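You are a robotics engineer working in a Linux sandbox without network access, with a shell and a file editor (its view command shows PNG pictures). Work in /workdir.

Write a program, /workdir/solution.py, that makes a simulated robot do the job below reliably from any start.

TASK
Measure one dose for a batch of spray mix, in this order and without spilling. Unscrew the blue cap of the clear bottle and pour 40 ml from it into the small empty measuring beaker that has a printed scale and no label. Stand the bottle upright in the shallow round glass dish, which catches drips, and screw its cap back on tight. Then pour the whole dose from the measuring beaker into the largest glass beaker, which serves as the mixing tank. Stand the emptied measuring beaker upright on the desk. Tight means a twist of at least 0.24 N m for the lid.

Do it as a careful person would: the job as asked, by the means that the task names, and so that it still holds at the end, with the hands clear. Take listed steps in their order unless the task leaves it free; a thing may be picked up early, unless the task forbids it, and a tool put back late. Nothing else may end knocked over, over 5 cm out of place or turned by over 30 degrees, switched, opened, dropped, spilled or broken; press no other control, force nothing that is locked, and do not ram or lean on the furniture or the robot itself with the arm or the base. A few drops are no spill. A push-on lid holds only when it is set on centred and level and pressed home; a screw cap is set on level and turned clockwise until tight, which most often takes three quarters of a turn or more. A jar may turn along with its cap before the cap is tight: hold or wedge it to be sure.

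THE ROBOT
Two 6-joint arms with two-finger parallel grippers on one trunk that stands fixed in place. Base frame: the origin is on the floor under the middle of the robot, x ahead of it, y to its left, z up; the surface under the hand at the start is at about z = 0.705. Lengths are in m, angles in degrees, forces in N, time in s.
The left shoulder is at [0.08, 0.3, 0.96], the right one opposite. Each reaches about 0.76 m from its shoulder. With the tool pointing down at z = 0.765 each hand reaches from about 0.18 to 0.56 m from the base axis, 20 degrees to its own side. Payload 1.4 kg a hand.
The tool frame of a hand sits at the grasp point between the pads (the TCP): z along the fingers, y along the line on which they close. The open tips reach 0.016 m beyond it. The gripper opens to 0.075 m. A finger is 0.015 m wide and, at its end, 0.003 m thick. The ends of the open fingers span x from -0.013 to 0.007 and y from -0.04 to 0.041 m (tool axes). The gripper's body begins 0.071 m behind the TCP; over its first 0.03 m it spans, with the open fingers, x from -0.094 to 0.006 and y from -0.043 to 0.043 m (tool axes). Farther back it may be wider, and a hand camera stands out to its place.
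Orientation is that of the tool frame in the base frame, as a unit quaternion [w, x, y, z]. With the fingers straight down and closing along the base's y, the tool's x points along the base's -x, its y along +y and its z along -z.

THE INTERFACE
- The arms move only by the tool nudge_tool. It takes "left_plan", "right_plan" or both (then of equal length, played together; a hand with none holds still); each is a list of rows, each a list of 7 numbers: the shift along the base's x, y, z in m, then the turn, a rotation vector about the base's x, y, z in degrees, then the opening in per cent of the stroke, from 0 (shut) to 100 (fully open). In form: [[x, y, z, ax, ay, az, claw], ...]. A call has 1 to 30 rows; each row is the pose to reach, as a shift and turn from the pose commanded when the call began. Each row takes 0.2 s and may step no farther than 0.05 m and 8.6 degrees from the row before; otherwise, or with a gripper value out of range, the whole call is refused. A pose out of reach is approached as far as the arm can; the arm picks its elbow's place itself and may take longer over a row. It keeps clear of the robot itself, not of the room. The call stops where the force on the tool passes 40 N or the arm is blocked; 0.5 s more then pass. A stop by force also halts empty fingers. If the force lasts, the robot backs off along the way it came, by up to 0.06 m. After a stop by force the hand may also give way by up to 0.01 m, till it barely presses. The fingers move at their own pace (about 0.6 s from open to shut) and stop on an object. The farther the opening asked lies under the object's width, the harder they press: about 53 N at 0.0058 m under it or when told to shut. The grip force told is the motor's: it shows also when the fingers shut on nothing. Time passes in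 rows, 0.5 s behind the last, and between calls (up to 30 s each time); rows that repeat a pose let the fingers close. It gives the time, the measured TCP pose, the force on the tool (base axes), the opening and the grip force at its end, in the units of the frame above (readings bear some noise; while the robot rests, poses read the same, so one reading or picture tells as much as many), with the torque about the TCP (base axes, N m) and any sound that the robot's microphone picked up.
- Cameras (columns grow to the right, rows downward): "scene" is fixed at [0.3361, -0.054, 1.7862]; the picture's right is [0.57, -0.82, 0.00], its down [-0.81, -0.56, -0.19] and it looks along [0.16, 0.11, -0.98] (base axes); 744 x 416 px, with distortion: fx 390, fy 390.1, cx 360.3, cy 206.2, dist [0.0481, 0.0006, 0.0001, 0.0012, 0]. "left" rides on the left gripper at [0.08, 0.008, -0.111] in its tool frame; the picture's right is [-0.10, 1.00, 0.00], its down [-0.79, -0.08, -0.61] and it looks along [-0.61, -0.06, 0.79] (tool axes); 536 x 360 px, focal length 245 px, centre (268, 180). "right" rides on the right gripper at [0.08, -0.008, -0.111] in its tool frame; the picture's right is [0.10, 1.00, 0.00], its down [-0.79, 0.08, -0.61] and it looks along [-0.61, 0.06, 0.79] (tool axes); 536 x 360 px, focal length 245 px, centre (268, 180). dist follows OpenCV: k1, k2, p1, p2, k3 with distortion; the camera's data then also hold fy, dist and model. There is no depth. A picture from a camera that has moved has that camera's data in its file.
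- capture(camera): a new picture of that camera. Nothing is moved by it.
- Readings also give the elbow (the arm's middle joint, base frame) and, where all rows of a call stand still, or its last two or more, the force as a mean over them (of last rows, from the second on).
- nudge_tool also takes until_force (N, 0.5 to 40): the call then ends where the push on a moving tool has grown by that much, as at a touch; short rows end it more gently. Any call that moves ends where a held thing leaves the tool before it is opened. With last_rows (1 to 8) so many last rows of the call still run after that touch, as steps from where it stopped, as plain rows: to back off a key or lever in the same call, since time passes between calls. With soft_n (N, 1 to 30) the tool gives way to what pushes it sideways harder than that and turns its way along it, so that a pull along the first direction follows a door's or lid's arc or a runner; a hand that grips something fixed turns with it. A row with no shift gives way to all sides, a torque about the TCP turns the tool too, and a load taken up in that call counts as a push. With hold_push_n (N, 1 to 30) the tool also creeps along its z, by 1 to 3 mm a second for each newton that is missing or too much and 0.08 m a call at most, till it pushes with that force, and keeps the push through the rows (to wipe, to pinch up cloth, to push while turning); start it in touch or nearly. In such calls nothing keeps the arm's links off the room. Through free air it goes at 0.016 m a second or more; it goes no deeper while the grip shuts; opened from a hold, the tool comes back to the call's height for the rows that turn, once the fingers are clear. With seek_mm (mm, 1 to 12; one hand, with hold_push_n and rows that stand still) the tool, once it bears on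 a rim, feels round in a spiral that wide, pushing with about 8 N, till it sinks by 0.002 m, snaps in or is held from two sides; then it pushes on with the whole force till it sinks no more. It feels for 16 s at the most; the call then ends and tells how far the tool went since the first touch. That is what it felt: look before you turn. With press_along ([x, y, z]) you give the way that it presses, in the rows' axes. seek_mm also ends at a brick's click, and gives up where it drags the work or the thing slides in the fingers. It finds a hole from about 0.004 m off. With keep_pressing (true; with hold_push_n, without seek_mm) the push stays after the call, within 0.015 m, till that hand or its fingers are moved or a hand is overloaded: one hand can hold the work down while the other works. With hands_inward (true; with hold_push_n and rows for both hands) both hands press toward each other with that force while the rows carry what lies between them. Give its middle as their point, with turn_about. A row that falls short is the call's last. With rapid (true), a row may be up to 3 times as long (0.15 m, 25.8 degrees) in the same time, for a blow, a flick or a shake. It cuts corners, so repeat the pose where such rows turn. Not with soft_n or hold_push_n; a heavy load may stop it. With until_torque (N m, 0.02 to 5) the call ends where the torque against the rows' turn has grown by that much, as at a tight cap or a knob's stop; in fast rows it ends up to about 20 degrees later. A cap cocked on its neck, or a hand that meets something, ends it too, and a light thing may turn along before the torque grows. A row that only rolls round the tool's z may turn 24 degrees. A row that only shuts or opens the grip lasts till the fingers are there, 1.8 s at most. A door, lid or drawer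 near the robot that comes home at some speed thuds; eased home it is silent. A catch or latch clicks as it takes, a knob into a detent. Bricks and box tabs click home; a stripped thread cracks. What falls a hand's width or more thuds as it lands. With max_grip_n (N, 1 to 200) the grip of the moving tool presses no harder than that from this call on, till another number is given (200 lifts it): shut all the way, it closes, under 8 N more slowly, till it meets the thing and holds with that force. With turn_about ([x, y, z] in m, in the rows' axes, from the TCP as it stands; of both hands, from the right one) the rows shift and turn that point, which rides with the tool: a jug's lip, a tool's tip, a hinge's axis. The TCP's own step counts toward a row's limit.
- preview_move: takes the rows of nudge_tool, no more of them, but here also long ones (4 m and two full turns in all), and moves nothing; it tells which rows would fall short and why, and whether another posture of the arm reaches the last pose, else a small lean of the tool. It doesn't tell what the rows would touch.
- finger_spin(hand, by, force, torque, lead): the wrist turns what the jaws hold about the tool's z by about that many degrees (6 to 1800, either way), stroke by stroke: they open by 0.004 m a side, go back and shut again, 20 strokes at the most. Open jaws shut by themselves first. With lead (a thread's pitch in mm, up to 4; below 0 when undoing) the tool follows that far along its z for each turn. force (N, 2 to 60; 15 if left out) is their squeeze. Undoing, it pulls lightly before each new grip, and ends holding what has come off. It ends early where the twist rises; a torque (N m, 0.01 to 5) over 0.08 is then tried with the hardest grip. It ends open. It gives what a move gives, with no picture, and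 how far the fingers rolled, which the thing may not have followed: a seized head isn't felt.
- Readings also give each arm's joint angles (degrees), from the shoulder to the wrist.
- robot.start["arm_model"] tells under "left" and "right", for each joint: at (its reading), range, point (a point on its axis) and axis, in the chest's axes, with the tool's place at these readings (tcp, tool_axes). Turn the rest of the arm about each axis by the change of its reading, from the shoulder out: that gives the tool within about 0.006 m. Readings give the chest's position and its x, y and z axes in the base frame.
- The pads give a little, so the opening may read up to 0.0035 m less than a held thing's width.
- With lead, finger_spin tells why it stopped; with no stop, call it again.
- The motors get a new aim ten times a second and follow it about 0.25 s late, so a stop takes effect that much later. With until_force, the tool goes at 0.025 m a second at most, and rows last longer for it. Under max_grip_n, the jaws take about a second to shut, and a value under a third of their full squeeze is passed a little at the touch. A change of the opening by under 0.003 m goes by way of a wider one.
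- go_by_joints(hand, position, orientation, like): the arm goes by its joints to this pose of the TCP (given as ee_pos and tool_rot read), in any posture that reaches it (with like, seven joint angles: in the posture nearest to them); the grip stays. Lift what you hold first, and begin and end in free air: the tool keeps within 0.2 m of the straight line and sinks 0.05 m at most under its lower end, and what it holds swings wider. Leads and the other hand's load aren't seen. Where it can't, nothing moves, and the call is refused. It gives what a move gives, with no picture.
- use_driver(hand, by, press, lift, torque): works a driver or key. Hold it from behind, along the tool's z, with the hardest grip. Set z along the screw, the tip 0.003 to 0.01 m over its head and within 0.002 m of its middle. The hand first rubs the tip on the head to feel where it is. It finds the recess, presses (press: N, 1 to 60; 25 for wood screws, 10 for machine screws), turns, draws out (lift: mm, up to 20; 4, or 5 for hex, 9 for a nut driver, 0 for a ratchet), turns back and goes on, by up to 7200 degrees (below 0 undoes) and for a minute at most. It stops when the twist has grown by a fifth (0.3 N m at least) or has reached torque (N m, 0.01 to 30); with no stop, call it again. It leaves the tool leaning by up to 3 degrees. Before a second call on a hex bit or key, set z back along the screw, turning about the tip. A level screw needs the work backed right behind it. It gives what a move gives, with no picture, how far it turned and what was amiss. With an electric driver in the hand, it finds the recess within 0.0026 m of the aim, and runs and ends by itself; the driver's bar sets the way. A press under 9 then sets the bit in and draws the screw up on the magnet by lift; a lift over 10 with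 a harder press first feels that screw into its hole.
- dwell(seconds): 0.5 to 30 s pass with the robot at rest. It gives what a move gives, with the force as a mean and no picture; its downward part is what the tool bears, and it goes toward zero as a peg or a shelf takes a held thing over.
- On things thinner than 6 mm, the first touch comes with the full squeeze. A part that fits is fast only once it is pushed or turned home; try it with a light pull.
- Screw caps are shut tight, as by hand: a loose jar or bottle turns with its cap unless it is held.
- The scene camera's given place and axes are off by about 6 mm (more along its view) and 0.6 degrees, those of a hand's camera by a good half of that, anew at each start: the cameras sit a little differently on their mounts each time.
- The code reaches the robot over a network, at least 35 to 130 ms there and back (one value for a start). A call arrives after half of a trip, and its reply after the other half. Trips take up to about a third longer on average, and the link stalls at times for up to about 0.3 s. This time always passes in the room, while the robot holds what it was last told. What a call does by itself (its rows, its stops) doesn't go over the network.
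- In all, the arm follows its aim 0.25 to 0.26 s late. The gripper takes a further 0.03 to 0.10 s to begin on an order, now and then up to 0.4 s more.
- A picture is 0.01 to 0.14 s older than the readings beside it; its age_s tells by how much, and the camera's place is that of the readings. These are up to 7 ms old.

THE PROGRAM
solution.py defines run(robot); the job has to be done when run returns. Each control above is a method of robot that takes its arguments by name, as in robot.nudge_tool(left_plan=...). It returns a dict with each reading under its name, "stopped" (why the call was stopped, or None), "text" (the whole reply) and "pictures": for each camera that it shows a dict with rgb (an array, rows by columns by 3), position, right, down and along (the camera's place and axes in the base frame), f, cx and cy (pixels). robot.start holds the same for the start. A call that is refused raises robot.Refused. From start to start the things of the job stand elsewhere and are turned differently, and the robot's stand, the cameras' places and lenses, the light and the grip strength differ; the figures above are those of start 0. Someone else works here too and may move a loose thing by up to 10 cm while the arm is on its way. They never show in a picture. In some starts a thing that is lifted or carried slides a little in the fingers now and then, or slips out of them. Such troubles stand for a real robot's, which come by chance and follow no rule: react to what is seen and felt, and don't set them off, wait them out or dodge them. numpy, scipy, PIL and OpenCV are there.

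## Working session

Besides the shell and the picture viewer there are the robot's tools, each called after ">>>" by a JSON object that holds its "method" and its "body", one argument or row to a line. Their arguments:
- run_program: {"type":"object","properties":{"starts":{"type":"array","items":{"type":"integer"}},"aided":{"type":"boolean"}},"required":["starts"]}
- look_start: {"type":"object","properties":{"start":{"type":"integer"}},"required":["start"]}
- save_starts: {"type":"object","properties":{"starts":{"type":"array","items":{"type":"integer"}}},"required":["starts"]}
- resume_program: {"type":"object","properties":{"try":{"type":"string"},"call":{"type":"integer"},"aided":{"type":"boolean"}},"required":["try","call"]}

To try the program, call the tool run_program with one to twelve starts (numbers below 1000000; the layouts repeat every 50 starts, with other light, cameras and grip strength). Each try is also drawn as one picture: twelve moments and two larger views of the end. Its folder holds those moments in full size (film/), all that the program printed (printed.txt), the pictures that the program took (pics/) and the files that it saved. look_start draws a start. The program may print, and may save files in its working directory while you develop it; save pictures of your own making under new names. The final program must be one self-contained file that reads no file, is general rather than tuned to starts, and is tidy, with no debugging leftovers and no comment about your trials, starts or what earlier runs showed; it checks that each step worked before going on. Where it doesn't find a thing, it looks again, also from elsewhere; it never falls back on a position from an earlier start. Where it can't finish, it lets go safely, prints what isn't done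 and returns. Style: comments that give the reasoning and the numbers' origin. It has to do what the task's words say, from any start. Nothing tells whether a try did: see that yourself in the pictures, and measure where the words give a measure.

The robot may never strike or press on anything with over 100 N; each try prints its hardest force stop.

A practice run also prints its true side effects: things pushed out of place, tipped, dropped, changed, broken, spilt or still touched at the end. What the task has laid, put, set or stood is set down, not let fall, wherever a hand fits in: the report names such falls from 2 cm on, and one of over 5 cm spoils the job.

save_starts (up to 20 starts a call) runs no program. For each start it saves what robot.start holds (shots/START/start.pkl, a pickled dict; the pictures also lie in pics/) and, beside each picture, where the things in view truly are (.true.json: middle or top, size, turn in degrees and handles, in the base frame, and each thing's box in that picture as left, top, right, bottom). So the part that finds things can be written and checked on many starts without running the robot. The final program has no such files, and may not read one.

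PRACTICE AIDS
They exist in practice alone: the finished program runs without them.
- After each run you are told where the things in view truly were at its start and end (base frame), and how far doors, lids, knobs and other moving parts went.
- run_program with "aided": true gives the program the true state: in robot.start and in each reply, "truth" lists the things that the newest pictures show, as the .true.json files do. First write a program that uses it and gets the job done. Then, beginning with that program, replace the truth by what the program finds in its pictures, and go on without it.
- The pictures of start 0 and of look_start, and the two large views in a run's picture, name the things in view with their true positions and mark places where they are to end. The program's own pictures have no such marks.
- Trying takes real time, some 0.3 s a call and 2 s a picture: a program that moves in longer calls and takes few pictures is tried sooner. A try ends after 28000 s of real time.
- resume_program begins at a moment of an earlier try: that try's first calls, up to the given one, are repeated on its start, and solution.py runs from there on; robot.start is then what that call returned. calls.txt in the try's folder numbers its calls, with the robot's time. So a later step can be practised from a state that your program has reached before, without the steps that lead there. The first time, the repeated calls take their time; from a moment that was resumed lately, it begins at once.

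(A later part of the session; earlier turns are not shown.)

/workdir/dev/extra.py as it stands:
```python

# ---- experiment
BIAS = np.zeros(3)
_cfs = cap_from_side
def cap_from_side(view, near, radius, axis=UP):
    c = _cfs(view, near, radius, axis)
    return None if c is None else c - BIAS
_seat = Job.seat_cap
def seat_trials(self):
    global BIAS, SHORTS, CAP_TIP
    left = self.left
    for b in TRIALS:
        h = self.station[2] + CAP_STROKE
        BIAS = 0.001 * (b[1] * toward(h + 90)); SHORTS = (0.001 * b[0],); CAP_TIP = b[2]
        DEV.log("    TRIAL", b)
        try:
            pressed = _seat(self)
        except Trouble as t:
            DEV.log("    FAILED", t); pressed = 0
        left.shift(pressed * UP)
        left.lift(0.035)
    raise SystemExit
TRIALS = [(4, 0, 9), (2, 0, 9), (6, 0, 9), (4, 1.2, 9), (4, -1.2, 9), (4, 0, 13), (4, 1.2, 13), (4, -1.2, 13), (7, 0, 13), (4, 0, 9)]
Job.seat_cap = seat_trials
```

```bash
cd /workdir; ls; ls dev; wc src/*.py; cat dev/mk.sh; cat dev/wrap.py | head -120
```

```text
dev
pics
runs
shots
solution.py
src
src_bak7
src_bak8
src_ctx4
start0
tab.py
a.txt
b.txt
base.py
c2.py
c3.py
c4.py
c5.py
c6.py
coll.py
d1.py
d2.py
d3.py
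d4.pk
d4.py
d5.py
d6.py
dr.py
ds.py
ds2.py
dv.py
e1.py
e2.py
e3.py
e4.py
e5.py
e6.py
e7.py
e8.py
extra.py
g1.py
g2.py
gp.py
hb.py
hb2.py
kin.py
lay.pk
lg.sh
m1.py
m2.py
m3.py
m4.py
m_a.txt
m_b.txt
mk.sh
mock.py
mont.py
q1.py
q2.py
q3.pk
q3.py
q4.py
q5.py
q6.py
q7.pk
q7.py
r1.py
rec.py
replay.txt
rp.py
s1.py
s2.pk
s2.py
s3.py
s4.py
s5.py
s6.py
s7.py
sc.py
sc2.py
scenes.pk
slip.py
st.py
st2.py
t1.py
t10.py
t11.py
t12.py
t13.py
t14.py
t15.py
t16.py
t17.py
t18.py
t19.py
t2.py
t20.py
t21.py
t22.py
t23.py
t24.py
t25.py
t26.py
t27.py
t28.py
t29.py
t3.py
t30.py
t4.py
t5.py
t6.py
t7.py
t8.py
t9.py
tk.py
u.py
u1.py
u2.py
v1.py
v10.py
v11.py
v12.py
v13.py
v2.py
v3.py
v4.py
v5.py
v6.py
v7.py
v8.py
v9.py
vis0.py
vis1.py
vis2.py
vis3.py
vis4.py
wrap.py
xlib.py
  181   999  7262 src/p1_geometry.py
  536  3915 29701 src/p2_vision.py
  306  1879 14441 src/p3_motion.py
   97   678  5074 src/p3b_dose.py
  810  4967 43493 src/p4_job.py
 1930 12438 99971 total
#!/bin/bash
# mk.sh [folder call] : dev build;  extra patches in dev/extra.py
cd /workdir
cat src/p1_*.py src/p2_*.py src/p3_*.py src/p3b_*.py src/p4_*.py > solution.py
[ -n "$1" ] && echo "REPLAY = ('$1', $2)" >> solution.py
[ -f dev/extra.py ] && cat dev/extra.py >> solution.py
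cat dev/wrap.py >> solution.py
python -c "compile(open('solution.py').read(),'s','exec')"


# ---- development wrapper
import sys as _sys, pickle as _pickle
REPLAY = globals().get("REPLAY")
_N = {"working methanol bottle": "B", "lid": "L", "one hundred millilitre beaker": "b", "petri dish": "D", "large beaker": "T"}
def _f(v, k=1000): return "(" + ",".join("%.0f" % (k * x) for x in v) + ")"
def _g(v): return "None" if v is None else "(" + ",".join("%.1f" % (1000 * x) for x in v) + ")"
class Dev:
    def __init__(s, robot, replay=None):
        s.robot, s.k, s.old, s.last, s.T, s.t = robot, 0, [], {}, {}, 0
        s.Refused = getattr(robot, "Refused", RuntimeError)
        s.start = getattr(robot, "start", None)
        if replay:
            with open("/workdir/runs/%s/rec.pkl" % replay[0], "rb") as f:
                s.start = _pickle.load(f)
                while len(s.old) < replay[1]:
                    try: s.old.append(_pickle.load(f))
                    except EOFError: break
        s.f = open("rec.pkl" if robot is not None else "/dev/null", "wb")
        s.out = open("log.txt" if robot is not None else "/workdir/dev/replay.txt", "w")
        s.views = open("views.pkl" if robot is not None else "/workdir/runs/%s/views.pkl" % replay[0], "wb")
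        _pickle.dump(s.start, s.f)
    def log(s, *a):
        print(*a, file=s.out, flush=True)
    def chain(s):
        f, names = _sys._getframe(2), []
        while f:
            n = f.f_code.co_name
            if n not in ("run", "<module>", "play", "follow", "call", "<lambda>", "look", "<listcomp>", "wrapped", "attempt") and "self" in f.f_locals and type(f.f_locals["self"]).__name__ in ("Job", "Arm", "Desk", "Pour"): names.append(n)
            f = f.f_back
        return ">".join(names[::-1])
    def __getattr__(s, name):
        def call(**kw):
            if s.k < len(s.old):
                n, _, r = s.old[s.k]
                assert n == name, ("replay differs", s.k, n, name)
            elif s.robot is None:
                raise SystemExit("end of replay")
            else:
                r = getattr(s.robot, name)(**kw)
            s.k += 1
            _pickle.dump((name, kw, r), s.f); s.f.flush()
            s.t = r.get("time", s.t)
            line = "%d t%.0f %s " % (s.k, s.t, s.chain())
            if name == "capture": line += "PIC " + kw["camera"]
            for h in ("left", "right"):
                if h + "_plan" in kw:
                    rows = kw[h + "_plan"]
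                    line += "%s%d d%s r%s c%.0f ->%s F%s M%s o%.1f " % (h[0].upper(), len(rows), _f(rows[-1][:3]), _f(rows[-1][3:6], 1), rows[-1][6], _f(r[h + "_ee_pos"]), _f(r[h + "_ft_force"], 1), _f(r[h + "_torque"], 100), 1000 * r[h + "_opening"])
            line += " ".join("%s=%s" % kv for kv in kw.items() if not kv[0].endswith("_plan") and kv[0] != "camera")
            if r.get("stopped"): line += " STOP:" + str(r["stopped"])
            extra = [l for l in r["text"].split("\n") if l.strip() and not l.startswith(("time", "left_", "right_", "chest", "left joints", "right joints", "taken"))]
            if extra: line += " TXT:" + " ".join(extra)[:200]
            for t in r.get("truth") or []:
                k = _N.get(t["name"])
                if k:
                    s.T[k] = t
                    v = np.r_[1000 * np.array(t["centre"]), t.get("tilt", 0) or 0, (t.get("yaw", 0) or 0) / 3]
                    if k not in s.last or np.abs(v - s.last[k]).max() > 1.01:
                        s.last[k] = v; line += " |%s%s t%.0f y%.0f" % (k, _f(v[:3], 1), v[3], 3 * v[4])
            s.log(line)
            return r
        return call
def _spy(owner, name, show):
    inner = owner[name] if isinstance(owner, dict) else getattr(owner, name)
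    def wrapped(*a, **kw):
        out = inner(*a, **kw)
        try: DEV.log("    %s %s" % (name, show(out, *a, **kw)))
        except Exception as e: DEV.log("    %s ?%r" % (name, e))
        return out
    if isinstance(owner, dict): owner[name] = wrapped
    else: setattr(owner, name, wrapped)
_spy(globals(), "fit_ring", lambda o, v, near, *a, **k: "near%s -> %s" % (_g(near), _g(o[0])) + ("" if o[0] is None else " ax" + _f(o[1], 57)))
_spy(globals(), "fit_cap", lambda o, v, near, *a, **k: "near%s -> %s" % (_g(near), _g(o)))
_spy(globals(), "cap_from_side", lambda o, v, near, *a, **k: "near%s -> %s" % (_g(near), _g(o)))
_spy(Lines, "find", lambda o, s, name, near, r: "%s near%s r%.2f -> %.2f %s axis%s" % (name, _f(near), r, o[0], _g(o[1]), _f(o[2][:2], 57)))
_spy(Lines, "bottle_axis", lambda o, *a: _f(o[:2], 57))
_spy(Gauge, "volume", lambda o, g: "%s calm %.2f %s" % (o and round(o, 1), g.clearness, _g(g.fitted[5:]) if o else ""))
_spy(Gauge, "__init__", lambda o, g, *a: "q%.2f" % g.rim_edge[2].mean())
_spy(Pour, "tip_to", lambda o, p, *a: "%.1f read %.2f" % (p.tilt, angle_between(p.right.pose[1] @ p.right.held.axis, UP)))
_spy(Pour, "watch", lambda o, p: "rim%s" % _g(p.rim))
_spy(Job, "survey", lambda o, j: str({k: _f(v[:2]) for k, v in j.feet.items()}) + " front %.3f back %.3f cams %s %s" % (j.desk.front, j.desk.back, _g(j.left.camera), _g(j.right.camera)))
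_spy(Job, "plan_station", lambda o, j: "%s %.0f %.0f" % (_f(j.station[0][:2]), *j.station[1:]))
_spy(Job, "recover", lambda o, j, t: "TROUBLE " + str(t))
def _keep(o, arm):
    _pickle.dump((DEV.k, o.position, o.axes, arm.pose, arm.held and (arm.held.name, arm.held.foot, arm.held.axis)), DEV.views); DEV.views.flush()
_look = Arm.look
def look(self):
    o = _look(self); _keep(o, self); return o
Arm.look = look
_job_run = run
def run(robot):
    global DEV
    DEV = Dev(robot, REPLAY)
    _job_run(DEV)
```

```bash
cd /workdir; cat src/p4_job.py
```

```text
# --------------------------------------------------------------------------------------------------- job

# The right hand holds the bottle's body from the side, its camera above, looking down on neck and desk. The
# wrist can do that only with the fingers turned well to the left of the arm's bearing.
BOTTLE_LEAN, BOTTLE_GRIP_HEIGHT, BOTTLE_OFFSET = 56.0, 0.066, 68.0
BOTTLE_OFFSETS = (68, 64, 61, 58, 75, 52, 85, 45, 95, 35, 110)
# The left hand takes the cap from the other side, its camera below and level with the neck.
CAP_LEAN, CAP_STROKE, CAP_GRIP_RISE, CAP_CLAW = 45.0, 60.0, 0.004, 72.0
CAP_TIP = 12.0  # as it is set on; the hand's own droop takes 2 to 7 degrees off that
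CAP_TORQUE = 0.45  # N m, about twice what counts as tight
BEAKER_LEAN, BEAKER_GRIP_HEIGHT = 55.0, 0.046
TANK_HEIGHT = STACKS["tank"][0][1]
CARRY_HEIGHT = 0.035  # clears the dish, sag included, and is no long fall
DISH_FLOOR = 0.004
GOOD_FIT = {"beaker": 0.33, "tank": 0.33, "dish": 0.24}  # a little over what chance matches score in a wide search
SHOVE = 0.13  # someone may have moved a thing by 0.1, and the cameras disagree by the rest


class Job:
    def __init__(self, robot):
        self.robot, self.readings = robot, dict(robot.start)
        self.left, self.right = (Arm(robot, hand, self.readings) for hand in SIDE)
        self.desk = Desk({"left": self.left, "right": self.right})
        self.feet = self.desk.feet
        self.capped, self.in_dish = True, False
        self.station = None  # where both hands work on the cap: spot, right heading, first left heading
        self.cap_reach = 0.66  # how far from its base the left arm is trusted to work on the cap
        self.seat = None  # as the cap came off: the left tool's turn, and the arms' disagreement about the ring
        self.screwed = 0.0  # how far the cap has been turned since it was set on
        self.dish_home = None  # the bottle's foot and the right heading when it was stood in the dish
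        self.beaker_home = None  # the same for the measuring beaker and the left hand, and that hand's plumb there
        self.dose = 0.0
        self.blind = []  # camera places from which the thing sought did not show

    # ------------------------------------------------------------------------------------------- finding

    @staticmethod
    def aside(arm):
        """A pose in which the arm hides nothing of the work from the scene camera."""
        side = SIDE[arm.hand]
        if arm.held and arm.held.name != "cap":
            foot = on_desk(arm_base(arm.hand) + 0.36 * toward(-22 * side)) + 0.12 * UP
            return arm.held.standing(foot, -22 * side + (BOTTLE_OFFSET if arm.held.name == "bottle" else 0))
        return np.array([0.19, -0.40 * side, 0.93]), tool_frame(-35 * side, 0)

    def scene(self):
        return View(self.robot.capture(camera="scene")["pictures"]["scene"])

    def survey(self):
        """Takes both arms out of the way, finds the four things from above and sees where the hand cameras sit."""
        arms = (self.left, self.right)
        starts = [arm.pose for arm in arms]
        paths = [[blend(arm.pose, self.aside(arm), share) for share in np.linspace(0.1, 1, 10)] for arm in arms]
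        reply = self.robot.nudge_tool(**{arm.hand + "_plan": arm.rows(path, arm.pose) for arm, path in zip(arms, paths)})
        for arm, start, path in zip(arms, starts, paths):
            arm.book(reply, start, path[-1])
            picture = self.robot.capture(camera=arm.hand)["pictures"][arm.hand]
            arm.camera = camera_place(arm.hand, [self.robot.start["pictures"][arm.hand], picture])
        view = self.scene()
        self.desk.front = front_edge(view)
        self.feet.clear()
        for name in ("bottle", "dish", "tank", "beaker"):
            self.find_from_above(view, name)
        places = np.array(list(self.feet.values()))
        self.desk.back = max(self.feet["beaker"][0] + 0.15, places[:, 0].max() + 0.075)
        self.desk.wall = min(Desk.WALL_Y, places[:, 1].min() - 0.28)

    def sightings(self, view, name, near=None):
        """Where the scene camera shows a thing within the hands' reach; near an earlier place, if it has one."""
        def possible(foot):
            others = [(other, at) for other, at in self.feet.items() if other != name and near is None]
            free = all(apart(foot, at) > STACKS[other][0][0] + 0.5 * STACKS[name][0][0] for other, at in others)
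            hands = {"tank": ["left"], "beaker": ["left", "right"]}.get(name, ["right"])
            reached = all(apart(foot, arm_base(hand)) < 0.7 for hand in hands) and foot[0] > self.desk.front - 0.005
            return free and reached and (near is None or apart(foot, near) < SHOVE + 0.03)
        if name == "bottle":
            found = blue_blobs(view, DESK + MOUTH_HEIGHT)
        else:
            places = [np.array([0.46 + x, y, DESK]) for x, y in grid(0.6, 0.04) if abs(x) < 0.26]
            found = Lines(view).from_above(name, [place for place in places if possible(place)])
            # Seen from above, an empty beaker has the desk's colour, and one with a sample in it hasn't.
            colour = cv2.blur(tint(view.rgb), (5, 5))
            plain = np.median(sample(colour, view.pixels([place for place in places if place[0] > self.desk.front])))
            found = [foot for foot in found if name != "beaker" or
                     sample(colour, view.pixels([foot, foot + 0.015 * UP, foot + 0.03 * UP])).min() > plain - 0.1]
        return [on_desk(foot) for foot in found if possible(foot)]

    def find_from_above(self, view, name, near=None):
        found = self.sightings(view, name, near)
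        if not found:
            raise Trouble(f"the {name} is not to be seen")
        self.feet[name] = found[0]

    def look_again(self, arm, name):
        """Looks for a thing from above, with the arm that sought it out of the way."""
        self.desk.travel(arm, self.aside(arm))
        self.find_from_above(self.scene(), name, self.feet[name])

    def see_glass(self, view, name, radius=SHOVE, hidden=False):
        """A glass thing in a hand's picture, or None: the point plumb under its rim's middle, and its axis."""
        lines, height = Lines(view, hidden), OUTLINES[name]["circles"][0][1]
        least = GOOD_FIT[name] - 0.04 * (radius < 0.03)
        others = [at for other, at in self.feet.items() if other not in (name, "bottle", "beaker")]
        fits = [lines.find(name, self.feet[name], min(0.03, radius))]
        if radius > 0.03 and fits[0][0] < least + 0.12:
            fits.append(lines.find(name, self.feet[name], radius))
        for score, foot, axis in sorted(fits, key=lambda fit: -fit[0]):
            foot = foot + height * (axis - UP)
            if score > least and abs(foot[2] - DESK) < 0.045 and all(apart(foot, at) > 0.04 for at in others):
                return foot, axis
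        return None

    def see_neck(self, view, radius):
        """The middle of the bottle's ring as the right hand's camera shows it from above, or None."""
        near = self.feet["bottle"] + RING_HEIGHT * UP
        if not self.capped:
            return fit_ring(view, near, radius)[0]
        cap = fit_cap(view, near + CAP_TIGHT * UP, radius, CAP_WITH_RING)
        return None if cap is None else cap - CAP_TIGHT * UP

    def stale(self, pose):
        """The dislike of looking once more from near where nothing showed."""
        camera = pose[0] + pose[1] @ CAMERA_PLACE["left"]
        return sum(max(0.0, 0.02 - 0.17 * np.linalg.norm(camera - old)) for old in self.blind)

    def approach(self, arm, name, plan, see):
        """Goes to where the plan looks at a thing from, until it is seen where the plan took it to be.

        plan() gives a choice that begins with that pose, see(view) the thing's foot and axis or None.
        """
        for _ in range(5):
            choice = plan()
            if choice is None:
                raise Trouble(f"the {arm.hand} hand has no room at the {name}")
            self.desk.travel(arm, choice[0])
            arm.settle(choice[0], 0.008, 1)
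            arm.wait(1.1)  # the soft links swing on after the motors have stopped
            view = arm.look()
            seen = see(view)
            if seen is None:
                self.blind.append(view.position)
                self.look_again(arm, name)
                continue
            self.blind.clear()
            moved, self.feet[name] = apart(seen[0], self.feet[name]), seen[0]
            if moved < 0.04:
                return choice, view, seen[1]
        raise Trouble(f"the {arm.hand} hand's camera does not find the {name}")

    # ------------------------------------------------------------------------------------------ carrying

    @staticmethod
    def raise_load(arm):
        if arm.held_point()[2] < DESK + 0.6 * CARRY_HEIGHT:
            arm.lift(CARRY_HEIGHT)

    def carry(self, arm, spot, heading):
        """Brings the held thing upright over a spot."""
        self.raise_load(arm)
        goal = arm.held.standing(on_desk(spot) + CARRY_HEIGHT * UP, heading)
        self.desk.travel(arm, goal)
        arm.settle(goal, 0.004, 2)

    def put_down(self, arm, surface=DESK):
        arm.lower_to_touch(arm.pose[0][2] + surface - arm.held_point()[2])
        self.feet[arm.held.name] = arm.held_point()

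    def let_go(self, arm):
        """Opens the hand round a thing that stands, and draws it up clear of it."""
        name = arm.held.name
        self.feet[name] = arm.held_point()
        arm.relax(0.004)
        arm.open()
        self.withdraw(arm, name)

    def withdraw(self, arm, name):
        p, R = arm.pose
        top = max(self.feet[name][2] + STACKS[name][-1][1] + 0.05, p[2] + 0.025)
        arm.settle((p + 0.025 * UP, R), 0.006, 2, 0.012)
        posts, other = self.desk.posts(ignore=[name]), self.desk.other_arm(arm)
        options = [(0.05 * back, (np.r_[p[:2], top] - back * toward(arm.heading), R)) for back in (0.02, 0.04, 0.06)]
        arm.settle(roomiest(options, lambda pose: self.desk.room(arm, [pose], posts, other)) or options[0][1], 0.015, 2, 0.025)

    # ---------------------------------------------------------------------------------------- the bottle

    @staticmethod
    def bottle_headings(foot):
        return [(0.0002 * abs(offset - BOTTLE_OFFSET), bearing("right", foot) + offset) for offset in BOTTLE_OFFSETS]

    def bottle_grip(self, heading, height=BOTTLE_GRIP_HEIGHT):
        """The pads' middle is 3 mm short of the TCP."""
        return self.feet["bottle"] + height * UP + 0.003 * toward(heading), tool_frame(heading, BOTTLE_LEAN, True)

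    def take_bottle(self):
        """The open fingers have 4 mm to spare on each side, so they come down over the neck, aimed thrice more."""
        right = self.right
        if right.held:
            return

        def plan():
            posts, other = self.desk.posts(ignore=["bottle"]), self.desk.other_arm(right)
            options = [(dislike + self.stale(self.bottle_grip(h, 0.2)), h) for dislike, h in self.bottle_headings(self.feet["bottle"])]
            heading = roomiest(options, lambda h: self.desk.room(
                right, [self.bottle_grip(h, z) for z in (BOTTLE_GRIP_HEIGHT, 0.13, 0.2)], posts, other, STROKE))
            return None if heading is None else (self.bottle_grip(heading, 0.2), heading)

        def see(view):
            neck = self.see_neck(view, SHOVE)
            return None if neck is None else (neck - RING_HEIGHT * UP, UP)
        (_, heading), view, _ = self.approach(right, "bottle", plan, see)
        neck = self.feet["bottle"] + RING_HEIGHT * UP
        self.feet["bottle"] = right.set_plumb(Lines(view).bottle_axis(neck), neck) - RING_HEIGHT * UP
        self.grip_bottle(heading, (0.135, 0.105, BOTTLE_GRIP_HEIGHT))

    def grip_bottle(self, heading, heights):
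        """Looks at the neck from each of the heights, and shuts the hand where it was last seen."""
        right = self.right
        for height in heights:
            right.settle(self.bottle_grip(heading, height), 0.002, 2, 0.015)
            neck = self.see_neck(right.look(), 0.015)
            if neck is None:
                raise Trouble("the bottle is not under the right hand")
            self.feet["bottle"] = neck - RING_HEIGHT * UP
        right.settle(self.bottle_grip(heading), 0.003, 2)
        right.shut_on("bottle", self.feet["bottle"])
        self.check_bottle_in_hand(standing=True)

    def check_bottle_in_hand(self, standing=False):
        """Sees where the neck is in the hand. A bottle that slid in the air is taken to have turned between the pads."""
        right, held = self.right, self.right.held
        self.feet["bottle"] = right.held_point()
        neck = self.see_neck(right.look(), 0.03) if self.capped else \
            fit_ring(right.look(), right.held_point(RING_HEIGHT), 0.025, right.pose[1] @ held.axis)[0]
        if neck is None:
            raise Trouble("the bottle's neck does not show in the right hand")
        p, R = right.pose
        if not standing:
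            pads = held.foot - (held.foot @ held.axis) * held.axis
            held.axis = unit((neck - p) @ R - pads)
        held.foot = (neck - p) @ R - RING_HEIGHT * held.axis
        self.feet["bottle"] = right.held_point()

    def straighten_bottle(self):
        """The bottle may have tipped or slid in the fingers; let go, it stands straight and is gripped as at first."""
        right = self.right
        self.feet["bottle"] = right.held_point()
        right.relax(0.004)
        right.open()
        self.grip_bottle(right.heading, (BOTTLE_GRIP_HEIGHT,))

    # ------------------------------------------------------------------------------------------- the cap

    @staticmethod
    def cap_grip(cap, heading):
        return cap + CAP_GRIP_RISE * UP, tool_frame(heading, CAP_LEAN)

    @staticmethod
    def slide_stops(start, end, count):
        """Feet and headings along a straight way; the fingers keep their angle to the arm's bearing."""
        offsets = [heading - bearing("right", foot) for foot, heading in (start, end)]
        feet = start[0] + np.linspace(0, 1, count + 1)[1:, None] * flat(end[0] - start[0])
        return [(foot, bearing("right", foot) + offset) for foot, offset in zip(feet, np.linspace(*offsets, count + 1)[1:])]

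    def plan_station(self):
        """A spot near the dish that both hands work at well; with the bottle in it, one that it can be slid to.

        The cap goes back on best where it came off, as the arms' errors are then the same.
        """
        left, right, desk = self.left, self.right, self.desk
        here, dish = on_desk(right.held_point()), on_desk(self.feet["dish"])
        usual = self.station[0] if self.station else here
        posts = desk.posts(ignore=["dish"] if self.in_dish else [])
        options, plans = [], {}
        for spot in [usual, here] + [np.array([0.44 + x, y - 0.1, DESK]) for x, y in grid(0.28, 0.02)]:
            reach = apart(spot, arm_base("left"))
< truncated lines 277-534 >
...   stops = self.slide_stops(start, (spot, heading), count)
        for stop in stops + stops[-1:]:
            p, R = right.held.standing(*stop)
            right.follow([(np.r_[p[:2], level - 0.001], R)], 0.01, 4.0)
            self.feet["dish"] = self.feet["bottle"] = right.held_point()

    def return_dish(self):
        right, home = self.right, self.dish_home[0]
        self.desk.travel(self.left, self.aside(self.left))
        self.stand_in_dish()
        self.take_bottle()
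        self.straighten_bottle()
        self.slide_dish(*self.dish_home)
        self.let_go(right)
        self.desk.travel(right, self.aside(right))
        view = self.scene()
        self.find_from_above(view, "bottle", home)
        # From above the dish shows only while it is empty.
        way = apart(home, self.station[0])
        empty = [foot for foot in self.sightings(view, "dish") if apart(foot, home) + apart(foot, self.station[0]) < way + 0.22]
        if empty:
            self.in_dish, self.feet["dish"] = False, empty[0]
            raise Trouble("the bottle has left its dish")
        self.feet["dish"] = self.feet["bottle"]
        if apart(self.feet["bottle"], home) > 0.04:
            raise Trouble("the bottle is not where the dish belongs")

    # ------------------------------------------------------------------------------------------ the dose

    def plan_pour(self):
        """Where the left camera sees both the neck and the liquid, and how the right hand tips the bottle."""
        left, right, desk = self.left, self.right, self.desk
        foot = on_desk(self.feet["beaker"])
        rim, posts, beside = foot + Gauge.RIM_HEIGHT * UP, desk.posts(), desk.posts(ignore=["beaker"])
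        wanted = np.vstack([circle(rim, UP, 0.032, 6), circle(foot, UP, 0.028, 6), rim + 0.055 * UP])
        # From 35 degrees above, the desk is the liquid's background; from close by, a millilitre is most of a pixel.
        views = []
        for azimuth, elevation, distance, sidelong, lean in itertools.product(
                range(0, 181, 15), (36, 29, 44), (0.17, 0.2, 0.24), (-45, -30, 0, 30, 45), (25, 40, 55)):
            camera = foot + 0.025 * UP + distance * turn(toward(azimuth - 90), elevation) @ toward(azimuth)
            R = tool_frame(azimuth + 180 + sidelong, lean)
            pose = camera - R @ left.camera, R
            if in_plain_view("left", *pose, wanted):
                sight = np.vstack([camera + np.linspace(0.1, 0.8, 6)[:, None] * (end - camera) for end in (foot, rim)])
                behind = np.c_[foot - np.outer([0.04, 0.08], toward(azimuth)), [0.025, 0.025]]
                dislike = 0.0004 * abs(elevation - 36) + 0.1 * (distance - 0.17) + 0.005 * (gap_to_posts(behind, beside) < 0)
                views.append((dislike + self.stale(pose), azimuth, pose, np.c_[sight, np.full(12, 0.015)]))
        plans = {}

        def room(way):
            azimuth, heading = way
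            poses = [bottle_tipped(right.held, rim, heading, azimuth, tilt) for tilt in (98, 85, 70, 50, 25, 0)]
            gap = desk.room(right, poses, posts, NOTHING, load_posts=beside)
            if gap < 0.004:
                return gap
            sweep, pouring = desk.other_arm(left, poses), desk.balls(right, poses[1])[0]

            def view_room(view):
                return min(desk.room(left, [view[0]], posts, sweep), gap_to_posts(view[1], beside) + 0.02,
                           gap_to_balls(view[1], pouring) + 0.02)
            # The ring is fitted best from within 65 degrees of its axis.
            view = roomiest([(dislike + 0.0001 * abs(azimuth - 45 - at), (pose, sight))
                             for dislike, at, pose, sight in views if abs(azimuth - at) < 70], view_room)
            if view is None:
                return -1.0
            plans[way] = view[0], heading, azimuth
            return min(gap, view_room(view))
        ahead = bearing("right", foot)
        way = roomiest([(0.00015 * (abs(offset - 100) + abs(between - 35)), (ahead + offset, ahead + offset - between))
                        for offset in (100, 85, 115, 70, 130, 55) for between in (35, 20, 50)], room, enough=0.025)
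        return plans.get(way)

    def pour_dose(self):
        left, right = self.left, self.right
        self.take_bottle()
        seen = []

        def see(view):
            """At long reach the camera's reading leans by degrees; turned back by them, the beaker is where it truly is."""
            found = self.see_glass(view, "beaker")
            if found is None:
                return None
            seen[:] = found[0] + Gauge.RIM_HEIGHT * UP, found[1]
            if len(self.blind) < 2 and not Gauge(view, *seen).crisp:
                return None
            return on_desk(view.position + swing(seen[1], UP) @ (seen[0] - view.position)), UP
        (_, heading, azimuth), _, _ = self.approach(left, "beaker", self.plan_pour, see)
        pour = Pour(left, right, heading, azimuth, self.feet["beaker"] + Gauge.RIM_HEIGHT * UP, seen, self.dose)
        self.raise_load(right)
        self.desk.travel(right, pour.pose(0))
        self.check_bottle_in_hand()
        try:
            pour.meter()
        finally:
            self.dose = pour.volume
            if right.held:
                pour.tip_to(0)
        print(f"The measuring beaker holds {self.dose:.1f} ml.")

    # ------------------------------------------------------------------------------------------ the tank

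    @staticmethod
    def beaker_tipped(held, rim, heading, azimuth, tilt):
        """The lip stays inside the tank's near rim, as low as the beaker's own wall allows."""
        wall = min(0.072 * np.cos(np.radians(tilt)), 0.034 / np.tan(np.radians(max(tilt, 1))))
        lip = rim + (0.024 + max(0.0, wall)) * UP - 0.014 * toward(azimuth)
        return held.pouring(lip, heading, azimuth, tilt, 0.072, 0.025)

    def plan_emptying(self, held):
        """A pose that shows the tank, the heading and the azimuth to tip toward, and the room that this has."""
        left, desk, foot = self.left, self.desk, on_desk(self.feet["tank"])
        rim, posts, other = foot + TANK_HEIGHT * UP, desk.posts(ignore=["beaker"]), desk.other_arm(left)
        beside = desk.posts(ignore=["beaker", "tank"])

        def room(way):
            poses = [self.beaker_tipped(held, rim, *way, tilt) for tilt in (120, 105, 85, 60, 30, 0)]
            return desk.room(left, poses, posts, other, WIDTHS["beaker"], held, beside)
        # Tipped partly forward, the beaker pours clear of the lower finger.
        ahead = bearing("left", foot)
        way = roomiest([(0.00002 * abs(offset) + 0.0001 * abs(abs(between) - 35), (ahead + offset, ahead + offset + between))
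                        for offset in range(-90, 91, 15) for between in (-35, 35, -20, 20, -50, 50)], room, enough=0.02)
        if way is None:
            return None
        # The camera looks level. Tipped forward by 28 degrees, far from spilling, it has the tank below and beside the beaker.
        wanted, options = np.vstack([circle(rim, UP, 0.05, 8), foot]), []
        for turned, sidelong, distance, elevation in itertools.product(
                range(-75, 76, 15), (-31, 31), (0.25, 0.22, 0.28), (30, 36, 24)):
            heading = way[0] + turned
            R = turn(toward(heading + 90), 28) @ held.standing(foot, heading)[1]
            camera = rim - distance * turn(toward(heading + sidelong + 90), elevation) @ toward(heading + sidelong)
            pose = camera - R @ left.camera, R
            if in_plain_view("left", *pose, wanted):
                dislike = 0.00008 * abs(turned) + 0.1 * abs(distance - 0.25) + 0.0004 * abs(elevation - 30)
                options.append((dislike + self.stale(pose), pose))
        pose = roomiest(options, lambda pose: desk.room(left, [pose], posts, other, WIDTHS["beaker"], held))
        return None if pose is None else (pose, *way, room(way))

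    def beaker_grip(self, heading, back=0.0, up=0.0):
        return (self.feet["beaker"] + (BEAKER_GRIP_HEIGHT + up) * UP + (0.003 - back) * toward(heading),
                tool_frame(heading, BEAKER_LEAN))

    def take_beaker(self):
        left, desk = self.left, self.desk
        if left.held:
            return

        def plan():
            posts, other = desk.posts(ignore=["beaker"]), desk.other_arm(left)
            ahead = bearing("left", self.feet["beaker"])
            options = [(0.00005 * abs(offset) + self.stale(self.beaker_grip(ahead + offset, 0.06, 0.06)), ahead + offset)
                       for offset in range(-90, 91, 10)]
            heading = roomiest(options, lambda h: desk.room(
                left, [self.beaker_grip(h, *by) for by in ((0, 0), (0.015, 0.03), (0.06, 0.06))], posts, other, STROKE))
            return None if heading is None else (self.beaker_grip(heading, 0.06, 0.06), heading)
        (_, heading), _, axis = self.approach(left, "beaker", plan, lambda view: self.see_glass(view, "beaker"))
        self.feet["beaker"] = left.set_plumb(axis, self.feet["beaker"] + Gauge.RIM_HEIGHT * UP) - Gauge.RIM_HEIGHT * UP
        left.settle(self.beaker_grip(heading, 0.015, 0.03), 0.003, 2, 0.015)
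        seen = self.see_glass(left.look(), "beaker", 0.015)
        if seen is None:
            raise Trouble("the measuring beaker is not before the left hand")
        self.feet["beaker"] = seen[0]
        left.settle(self.beaker_grip(heading), 0.002, 3, 0.012)
        left.shut_on("beaker", self.feet["beaker"], max_grip_n=30)  # thin glass
        self.beaker_home = self.feet["beaker"], left.heading, left.plumb

    def empty_beaker(self):
        left = self.left
        self.take_beaker()
        self.raise_load(left)

        def see(view, radius=SHOVE):
            beaker = view.behind(left.held_point(0.036), left.pose[1] @ left.held.axis, 0.029, 0.039)
            return self.see_glass(view, "tank", radius, beaker)
        (_, heading, azimuth, _), _, axis = self.approach(left, "tank", lambda: self.plan_emptying(left.held), see)
        self.feet["tank"] = left.set_plumb(axis, self.feet["tank"] + TANK_HEIGHT * UP) - TANK_HEIGHT * UP

        def tipped(*tilts):
            return [self.beaker_tipped(left.held, self.feet["tank"] + TANK_HEIGHT * UP, heading, azimuth, tilt) for tilt in tilts]
        above = raised(*tipped(20), 0.015)
        self.desk.travel(left, above)
        left.settle(above, 0.004, 2)
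        seen = see(left.look(), 0.02)
        if seen is None:
            raise Trouble("the tank is not under the measuring beaker")
        self.feet["tank"] = seen[0]
        left.follow(tipped(30, 40, 45), 0.02, 7.0)
        left.settle(*tipped(45), 0.004, 2)
        # 40 ml reach the lip at about 65 degrees and are out by 95; the rest drains the last drops.
        left.follow(tipped(*range(50, 96, 5)), 0.02, 3.5)
        left.follow(tipped(*range(100, 121, 5)), 0.02, 6.0)
        left.wait(2.0)
        left.follow(tipped(*range(110, -1, -10)), 0.03, 8.0)

    def stand_beaker(self):
        left = self.left
        home, heading, plumb = self.beaker_home
        if left.held:
            left.use_plumb(plumb)
            self.carry(left, home, heading)
            self.put_down(left, home[2])
            self.let_go(left)
        left.settle(self.beaker_grip(heading, 0.06, 0.06), 0.01, 1)
        view = left.look()
        seen = self.see_glass(view, "beaker", 0.03)
        self.desk.travel(left, self.aside(left))
        if seen is None:
            self.find_from_above(self.scene(), "beaker", self.feet["beaker"])
        elif (Gauge(view, seen[0] + Gauge.RIM_HEIGHT * UP, seen[1]).volume() or 0.0) > 8:
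            self.empty_beaker()
            raise Trouble("the measuring beaker was not empty")

    # ------------------------------------------------------------------------------------------- trouble

    def recover(self, trouble):
        """Brings the hands back to where a step can begin anew."""
        if isinstance(trouble, Slipped) and trouble.name != "cap":
            self.feet[trouble.name] = on_desk(trouble.near)
        for arm in (self.left, self.right):
            if arm.held and arm.held.name == "cap" and self.capped:
                arm.held = None
            elif arm.held and arm.held.name == "cap" and apart(arm.pose[0], self.feet["bottle"]) < 0.06:
                arm.lift(0.04)
            tip = np.r_[arm.pose[0], 0.0][None]
            gap, name = min([(1.0, "")] + [(gap_to_posts(tip, self.desk.stack(name)), name) for name in self.feet])
            if not arm.held:
                arm.open()
                if gap < 0.06:
                    self.withdraw(arm, name)

    def set_aside(self, arm):
        """Stands what a hand holds on the nearest free spot of the desk, unless it stands already, and lets go."""
        desk, here = self.desk, arm.held_point()
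        if here[2] > DESK + 0.02:
            posts, other, offset = desk.posts(), desk.other_arm(arm), BOTTLE_OFFSET if arm is self.right else 0.0
            spots = [np.array([x, y, DESK]) for x in np.arange(desk.front + 0.06, desk.back - 0.06, 0.03) for y in np.arange(-0.4, 0.4, 0.03)]
            options = [(0.05 * apart(spot, here), (spot, bearing(arm.hand, spot) + offset)) for spot in spots]
            place = roomiest(options, lambda place: desk.room(arm, [arm.held.standing(*place)], posts, other), least=0.0)
            if place is None:
                raise Trouble(f"there is no free spot for the {arm.held.name}")
            self.carry(arm, *place)
            self.put_down(arm)
        self.let_go(arm)

    def attempt(self, name, step, tries=4):
        """Tells whether the step was done."""
        for _ in range(tries):
            try:
                step()
                return True
            except (Trouble, self.robot.Refused) as trouble:
                print(f"While trying to {name}: {trouble}")
                try:
                    self.recover(trouble)
                except (Trouble, self.robot.Refused) as further:
                    print(f"While drawing back: {further}")
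        return False

    def give_up(self):
        for arm in (self.right, self.left):
            self.attempt(f"free the {arm.hand} hand", lambda: arm.held and self.set_aside(arm))


def run(robot):
    job = Job(robot)
    steps = [("find the things", job.survey),
             ("unscrew the cap", job.uncap),
             ("pour 40 ml into the measuring beaker", job.pour_dose),
             ("stand the bottle in the dish", job.stand_in_dish),
             ("screw the cap on tight", job.recap),
             ("slide the dish back to its place", job.return_dish),
             ("pour the dose into the tank", job.empty_beaker),
             ("stand the measuring beaker on the desk", job.stand_beaker)]
    while steps and job.attempt(*steps[0]):
        steps.pop(0)
    if steps:
        job.give_up()
    print("Not done: " + "; ".join(name for name, _ in steps) + "." if steps else "The job is done.")
```

```bash
cd /workdir; sed -n 268,540p src/p4_job.py
```

```text
        The cap goes back on best where it came off, as the arms' errors are then the same.
        """
        left, right, desk = self.left, self.right, self.desk
        here, dish = on_desk(right.held_point()), on_desk(self.feet["dish"])
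        usual = self.station[0] if self.station else here
        posts = desk.posts(ignore=["dish"] if self.in_dish else [])
        options, plans = [], {}
        for spot in [usual, here] + [np.array([0.44 + x, y - 0.1, DESK]) for x, y in grid(0.28, 0.02)]:
            reach = apart(spot, arm_base("left"))
            if reach < self.cap_reach and (spot is here or desk.front + 0.06 < spot[0] < desk.back - 0.06):
                dislike = 0.03 * apart(spot, dish) + 0.15 * max(0.0, reach - 0.57) + 0.004 * (apart(spot, usual) > 0.005)
                options.append((dislike, spot))

        def room(spot):
            way = here + np.linspace(0.1, 1, 10)[:, None] * (spot - here) if self.in_dish else spot[None]
            gap = gap_to_posts(np.c_[way, np.full(len(way), STACKS["dish"][0][0])], posts)
            if gap < 0.012:
                return gap - 0.012
            best = -1.0
            for offset in (80, 68, 92, 58):
                end = spot, bearing("right", spot) + offset
                stops = self.slide_stops((here, right.heading), end, 3) if self.in_dish else [end]
                poses = [right.held.standing(*stop) for stop in stops]
                holding = min(gap, desk.room(right, poses, posts, NOTHING))
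                for sweep in (-50, -58, -65, -42) if holding > max(0.0, best) + 0.003 else ():
                    first = bearing("left", spot) + sweep
                    cap = spot + (RING_HEIGHT + CAP_TIGHT) * UP
                    strokes = [self.cap_grip(cap, first + CAP_STROKE * k / 2) for k in range(3)]
                    setting = strokes[2][0], tool_frame(first + CAP_STROKE, CAP_LEAN + CAP_TIP)
                    value = min(holding, 0.005 + desk.room(left, strokes + [setting, raised(setting, 0.05)], posts,
                                                           desk.balls(right, poses[-1])[0], 0.055))
                    if value > best + 0.003:
                        best, plans[tuple(spot)] = value, (*end, first)
                    if best > 0.027:
                        return best
            return best
        spot = roomiest(options, room)
        if spot is None:
            raise Trouble("there is no spot at which both hands can work on the cap")
        self.station = plans[tuple(spot)]

    @staticmethod
    def see_cap(view, near, radius, axis=UP):
        cap = cap_from_side(view, near, radius, axis)
        if cap is None:
            raise Trouble("the left hand's camera does not find the cap")
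        return cap

    def grip_cap(self, cap, heading):
        """Brings the left hand round the cap by sight, as its readings hide the joints' backlash, and shuts it."""
        left = self.left
        for _ in range(5):
            cap = self.see_cap(left.look(), cap, 0.045)
            goal = self.cap_grip(cap, heading)
            miss = np.linalg.norm(goal[0] - left.pose[0])
            if miss < 0.003:
                break
            if self.desk.balls(left, goal)[1] < 0.003:
                self.cap_reach = apart(self.station[0], arm_base("left")) - 0.03
                raise Trouble("the cap is at the end of the left arm's reach")
            left.settle(goal, 0.002, 2)
        if miss > 0.008:
            raise Trouble("the left hand does not come to rest round the cap")
        left.shut_on("cap", cap - 0.008 * UP)

    def reach_for_cap(self, heading):
        left, cap = self.left, self.right.held_point(RING_HEIGHT + CAP_TIGHT)
        before = self.cap_grip(cap + 0.035 * (UP - toward(heading)), heading)
        self.desk.travel(left, before)
        left.settle(before, 0.003, 2)
        left.wait(0.9)
        self.grip_cap(cap, heading)

    def twist(self, angle, end, pace=7.5, **options):
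        """Turns the left hand about the upright while its TCP goes to end; tells whether that was stopped."""
        p, R = self.left.pose
        shares = np.linspace(0, 1, int(np.ceil(abs(angle) / pace)) + 1)[1:]
        return self.left.play([(p + share * (end - p), turn(UP, share * angle) @ R) for share in shares], **options)

    def regrip_cap(self, heading):
        """The way back is in two halves, as the hand may sink when its joints come free."""
        left = self.left
        cap, home = left.held_point(0.008), left.pose[0]
        left.open(CAP_CLAW)
        for share in (0.4, 1.0):
            self.twist(share * (heading - left.heading), home, 8.4)
        self.grip_cap(cap, heading)

    def uncap(self):
        right = self.right
        if not self.capped:
            return
        self.take_bottle()
        self.plan_station()
        spot, heading, first = self.station
        if apart(spot, right.held_point()) > 0.005 or abs(heading - right.heading) > 6:
            self.carry(right, spot, heading)
            self.put_down(right)
            self.straighten_bottle()
        self.reach_for_cap(first)
        self.unscrew(first)

    def unscrew(self, first):
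        """Every stroke ends where the first began, so that the bottle is not drawn aside little by little."""
        left = self.left
        home = left.pose[0]
        for stroke in range(1, 13):
            self.twist(CAP_STROKE, np.r_[home[:2], left.pose[0][2] + 0.0005])
            # The thread runs for three quarters of a turn or more. From then on a light pull shows if it is free.
            if stroke * CAP_STROKE >= 300 and self.pull_cap():
                return
            self.regrip_cap(first)
        raise Trouble("the cap does not come off")

    def pull_cap(self):
        """Notes how the cap rests on the neck and lifts it; tells whether it has come off."""
        left = self.left
        view = left.look()
        cap = self.see_cap(view, left.held_point(0.008), 0.015)
        ring, _ = fit_ring(view, cap - CAP_LOOSE * UP, 0.005, cap=(cap, UP))
        if ring is None or np.linalg.norm(cap - CAP_LOOSE * UP - ring) > 0.004:
            ring = cap - CAP_LOOSE * UP
        (p, R), rest, offset = left.pose, cap - ring, ring - self.right.held_point(RING_HEIGHT)
        left.held = Held("cap", (p, R), cap - 0.008 * UP)
        left.shift(0.03 * UP, 0.008)
        ring, _ = fit_ring(left.look(), ring, 0.02, cap=(left.held_point(0.008), UP))
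        if ring is None or (left.held_point(0.008) - ring - rest)[2] < 0.005:
            left.shift(-0.03 * UP, 0.01)
            return False
        self.capped, self.seat = False, (R, offset)
        left.settle((p + 0.03 * UP, R), 0.004, 2)
        left.shift(0.02 * UP - 0.04 * toward(left.heading), 0.025)
        return True

    def seat_cap(self):
        """Sets the cap on the neck; gives how far under the hand its command has got in pressing it on.

        The cap has a millimetre of play, less than the camera errs in range. But a hand that is held up gives way
        at its wrist and slides outward. So the cap lands short with its near edge low, and slides till that hooks.
        """
        left, (level, offset), heading = self.left, self.seat, self.station[2] + CAP_STROKE
        level = turn(UP, heading - azimuth_of(level[:, 2])) @ level
        R = turn(toward(heading - 90), CAP_TIP) @ level
        ring = self.right.held_point(RING_HEIGHT) + offset

        def off_seat(radius):
            """The cap's height over its seat, and the shift that would bring it onto the neck's axis."""
            nonlocal ring
            view, cap_axis = left.look(), left.pose[1] @ left.held.axis
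            cap = self.see_cap(view, left.held_point(0.008), 0.015, cap_axis)
            ring, axis = fit_ring(view, ring, radius, cap=(cap, cap_axis))
            if ring is None:
                raise Trouble("the left hand's camera does not find the bottle's neck")
            along = (cap - ring) @ axis
            return along - CAP_LOOSE, flat(ring + along * axis - cap)
        above = ring + (CAP_LOOSE + 0.045) * UP - R @ (left.held.foot + 0.008 * left.held.axis), R
        self.desk.travel(left, above)
        for short in (0.005, 0.003, 0.007, 0.005):
            left.settle(above, 0.004, 2)
            left.wait(0.9)
            # Short steps, each aimed anew: joints that keep moving one way have no backlash.
            for _ in range(14):
                height, across = off_seat(0.035)
                across = across - short * toward(heading)
                miss = np.linalg.norm(across)
                # The cap's skirt meets the neck 9 mm above its seat, so it comes down to that within a funnel.
                if miss < (0.004 if height < 0.011 else 0.002) and height < 0.016:
                    break
                funnel = 0.013 + np.clip(1.5 * (miss - 0.002), 0.0, 0.012)
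                down = np.clip(height - funnel, -0.012 if funnel > 0.016 else 0.0, 0.008)
                left.play([(left.pose[0] + across * (height > 0.008) - down * UP, R)])
            above, pressed = raised(left.pose, 0.025), 0.0
            while miss < 0.004 and height > 0.005 and pressed < 0.024:  # some 7 N with these soft joints
                pressed += left.press(np.clip(height + 0.002, 0.006, 0.014))
                height, across = off_seat(0.015)
            if height < 0.005 and np.linalg.norm(across) < 0.008:
                pressed += left.press(max(0.002, 0.012 - pressed), level @ R.T)
                if off_seat(0.015)[0] < 0.005:
                    return pressed
            left.shift(pressed * UP)
        raise Trouble("the cap does not go over the neck")

    def screw_tight(self, heading, pressed):
        """Tight is where a second grip, too, meets the torque at once."""
        left, right = self.left, self.right
        home, stopped = left.pose[0], False
        for _ in range(13):
            before, stopped_before = left.heading - right.heading, stopped
            stopped = self.twist(-CAP_STROKE, np.r_[home[:2], left.pose[0][2] - 0.0015], 7.5 if self.screwed < 170 else 4.0,
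                                 may_stop=True, until_torque=CAP_TORQUE)
            turned = before - (left.heading - right.heading)
            self.screwed += turned
            if stopped and stopped_before and turned < 22:
                return
            if pressed > 0.004 and not stopped:  # the thread has caught; still pressing, the open hand would sink
                left.shift(pressed * UP)
            pressed = 0.0
            self.regrip_cap(heading)
        raise Trouble("the cap turns without getting tight")

    def recap(self):
        left = self.left
        self.take_bottle()
        self.plan_station()
        spot, heading, first = self.station
        self.slide_dish(spot, heading)
        self.straighten_bottle()
        pressed = 0.0
        if left.held:
            pressed = self.seat_cap()
            self.capped, self.screwed = True, 0.0
        else:
            self.reach_for_cap(first + CAP_STROKE)
        self.screw_tight(first + CAP_STROKE, pressed)
        if self.screwed < 200:  # the thread is longer than that
            self.regrip_cap(first)
            self.unscrew(first)
            raise Trouble("the cap jammed on the neck and was taken off again")
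        left.open()
        self.withdraw(left, "bottle")

    # ------------------------------------------------------------------------------------------ the dish

    def stand_in_dish(self):
        right, desk = self.right, self.desk
        if self.in_dish:
            return
        self.take_bottle()

        def plan():
            dish, posts = on_desk(self.feet["dish"]), desk.posts(ignore=["dish"])
            heading = roomiest(self.bottle_headings(dish), lambda h: desk.room(
                right, [right.held.standing(dish + z * UP, h) for z in (DISH_FLOOR, CARRY_HEIGHT)], posts, NOTHING))
            if heading is None:
                return None
            # From here the camera has the dish in view beside the bottle.
            posts, other = desk.posts(), desk.other_arm(right)
            options = [(0.0002 * abs(abs(side) - 60) + 0.05 * (z - 0.05) + 0.15 * (0.17 - distance),
                        right.held.standing(dish - distance * toward(heading + side) + z * UP, heading))
                       for side in (-75, -60, -45, 45, 60, 75) for distance in (0.17, 0.14, 0.11) for z in (0.05, 0.1)]
            pose = roomiest([(dislike + self.stale(pose), pose) for dislike, pose in options],
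                            lambda pose: desk.room(right, [pose], posts, other))
            return None if pose is None else (pose, heading)
        self.raise_load(right)
        (_, heading), _, _ = self.approach(right, "dish", plan, lambda view: self.see_glass(view, "dish"))
        self.check_bottle_in_hand()
        for _ in range(2):
            # The bottle has 9 mm to spare on each side; the dish shows through it as long as it hangs above.
            above = right.held.standing(self.feet["dish"] + 0.03 * UP, heading)
            desk.travel(right, above)
            right.settle(above, 0.003, 2)
            seen = self.see_glass(right.look(), "dish", 0.02)
            if seen is None:
                raise Trouble("the dish is not under the bottle")
            self.feet["dish"] = seen[0]
            if apart(seen[0], right.held_point()) < 0.008:
                break
        right.settle(right.held.standing(self.feet["dish"] + 0.025 * UP, heading), 0.002, 2)
        self.put_down(right, self.feet["dish"][2] + DISH_FLOOR)
        self.in_dish, self.dish_home = True, self.dish_home or (right.held_point(), right.heading)

    def slide_dish(self, spot, heading):
        """Slides the bottle, which takes its dish along and turns it. It bears on the desk only lightly."""
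        right = self.right
        start, level = (right.held_point(), right.heading), right.pose[0][2]
        count = int(np.ceil(max(apart(spot, start[0]) / 0.07, abs(heading - start[1]) / 20, 1)))
        stops = self.slide_stops(start, (spot, heading), count)
        for stop in stops + stops[-1:]:
            p, R = right.held.standing(*stop)
            right.follow([(np.r_[p[:2], level - 0.001], R)], 0.01, 4.0)
            self.feet["dish"] = self.feet["bottle"] = right.held_point()

    def return_dish(self):
```

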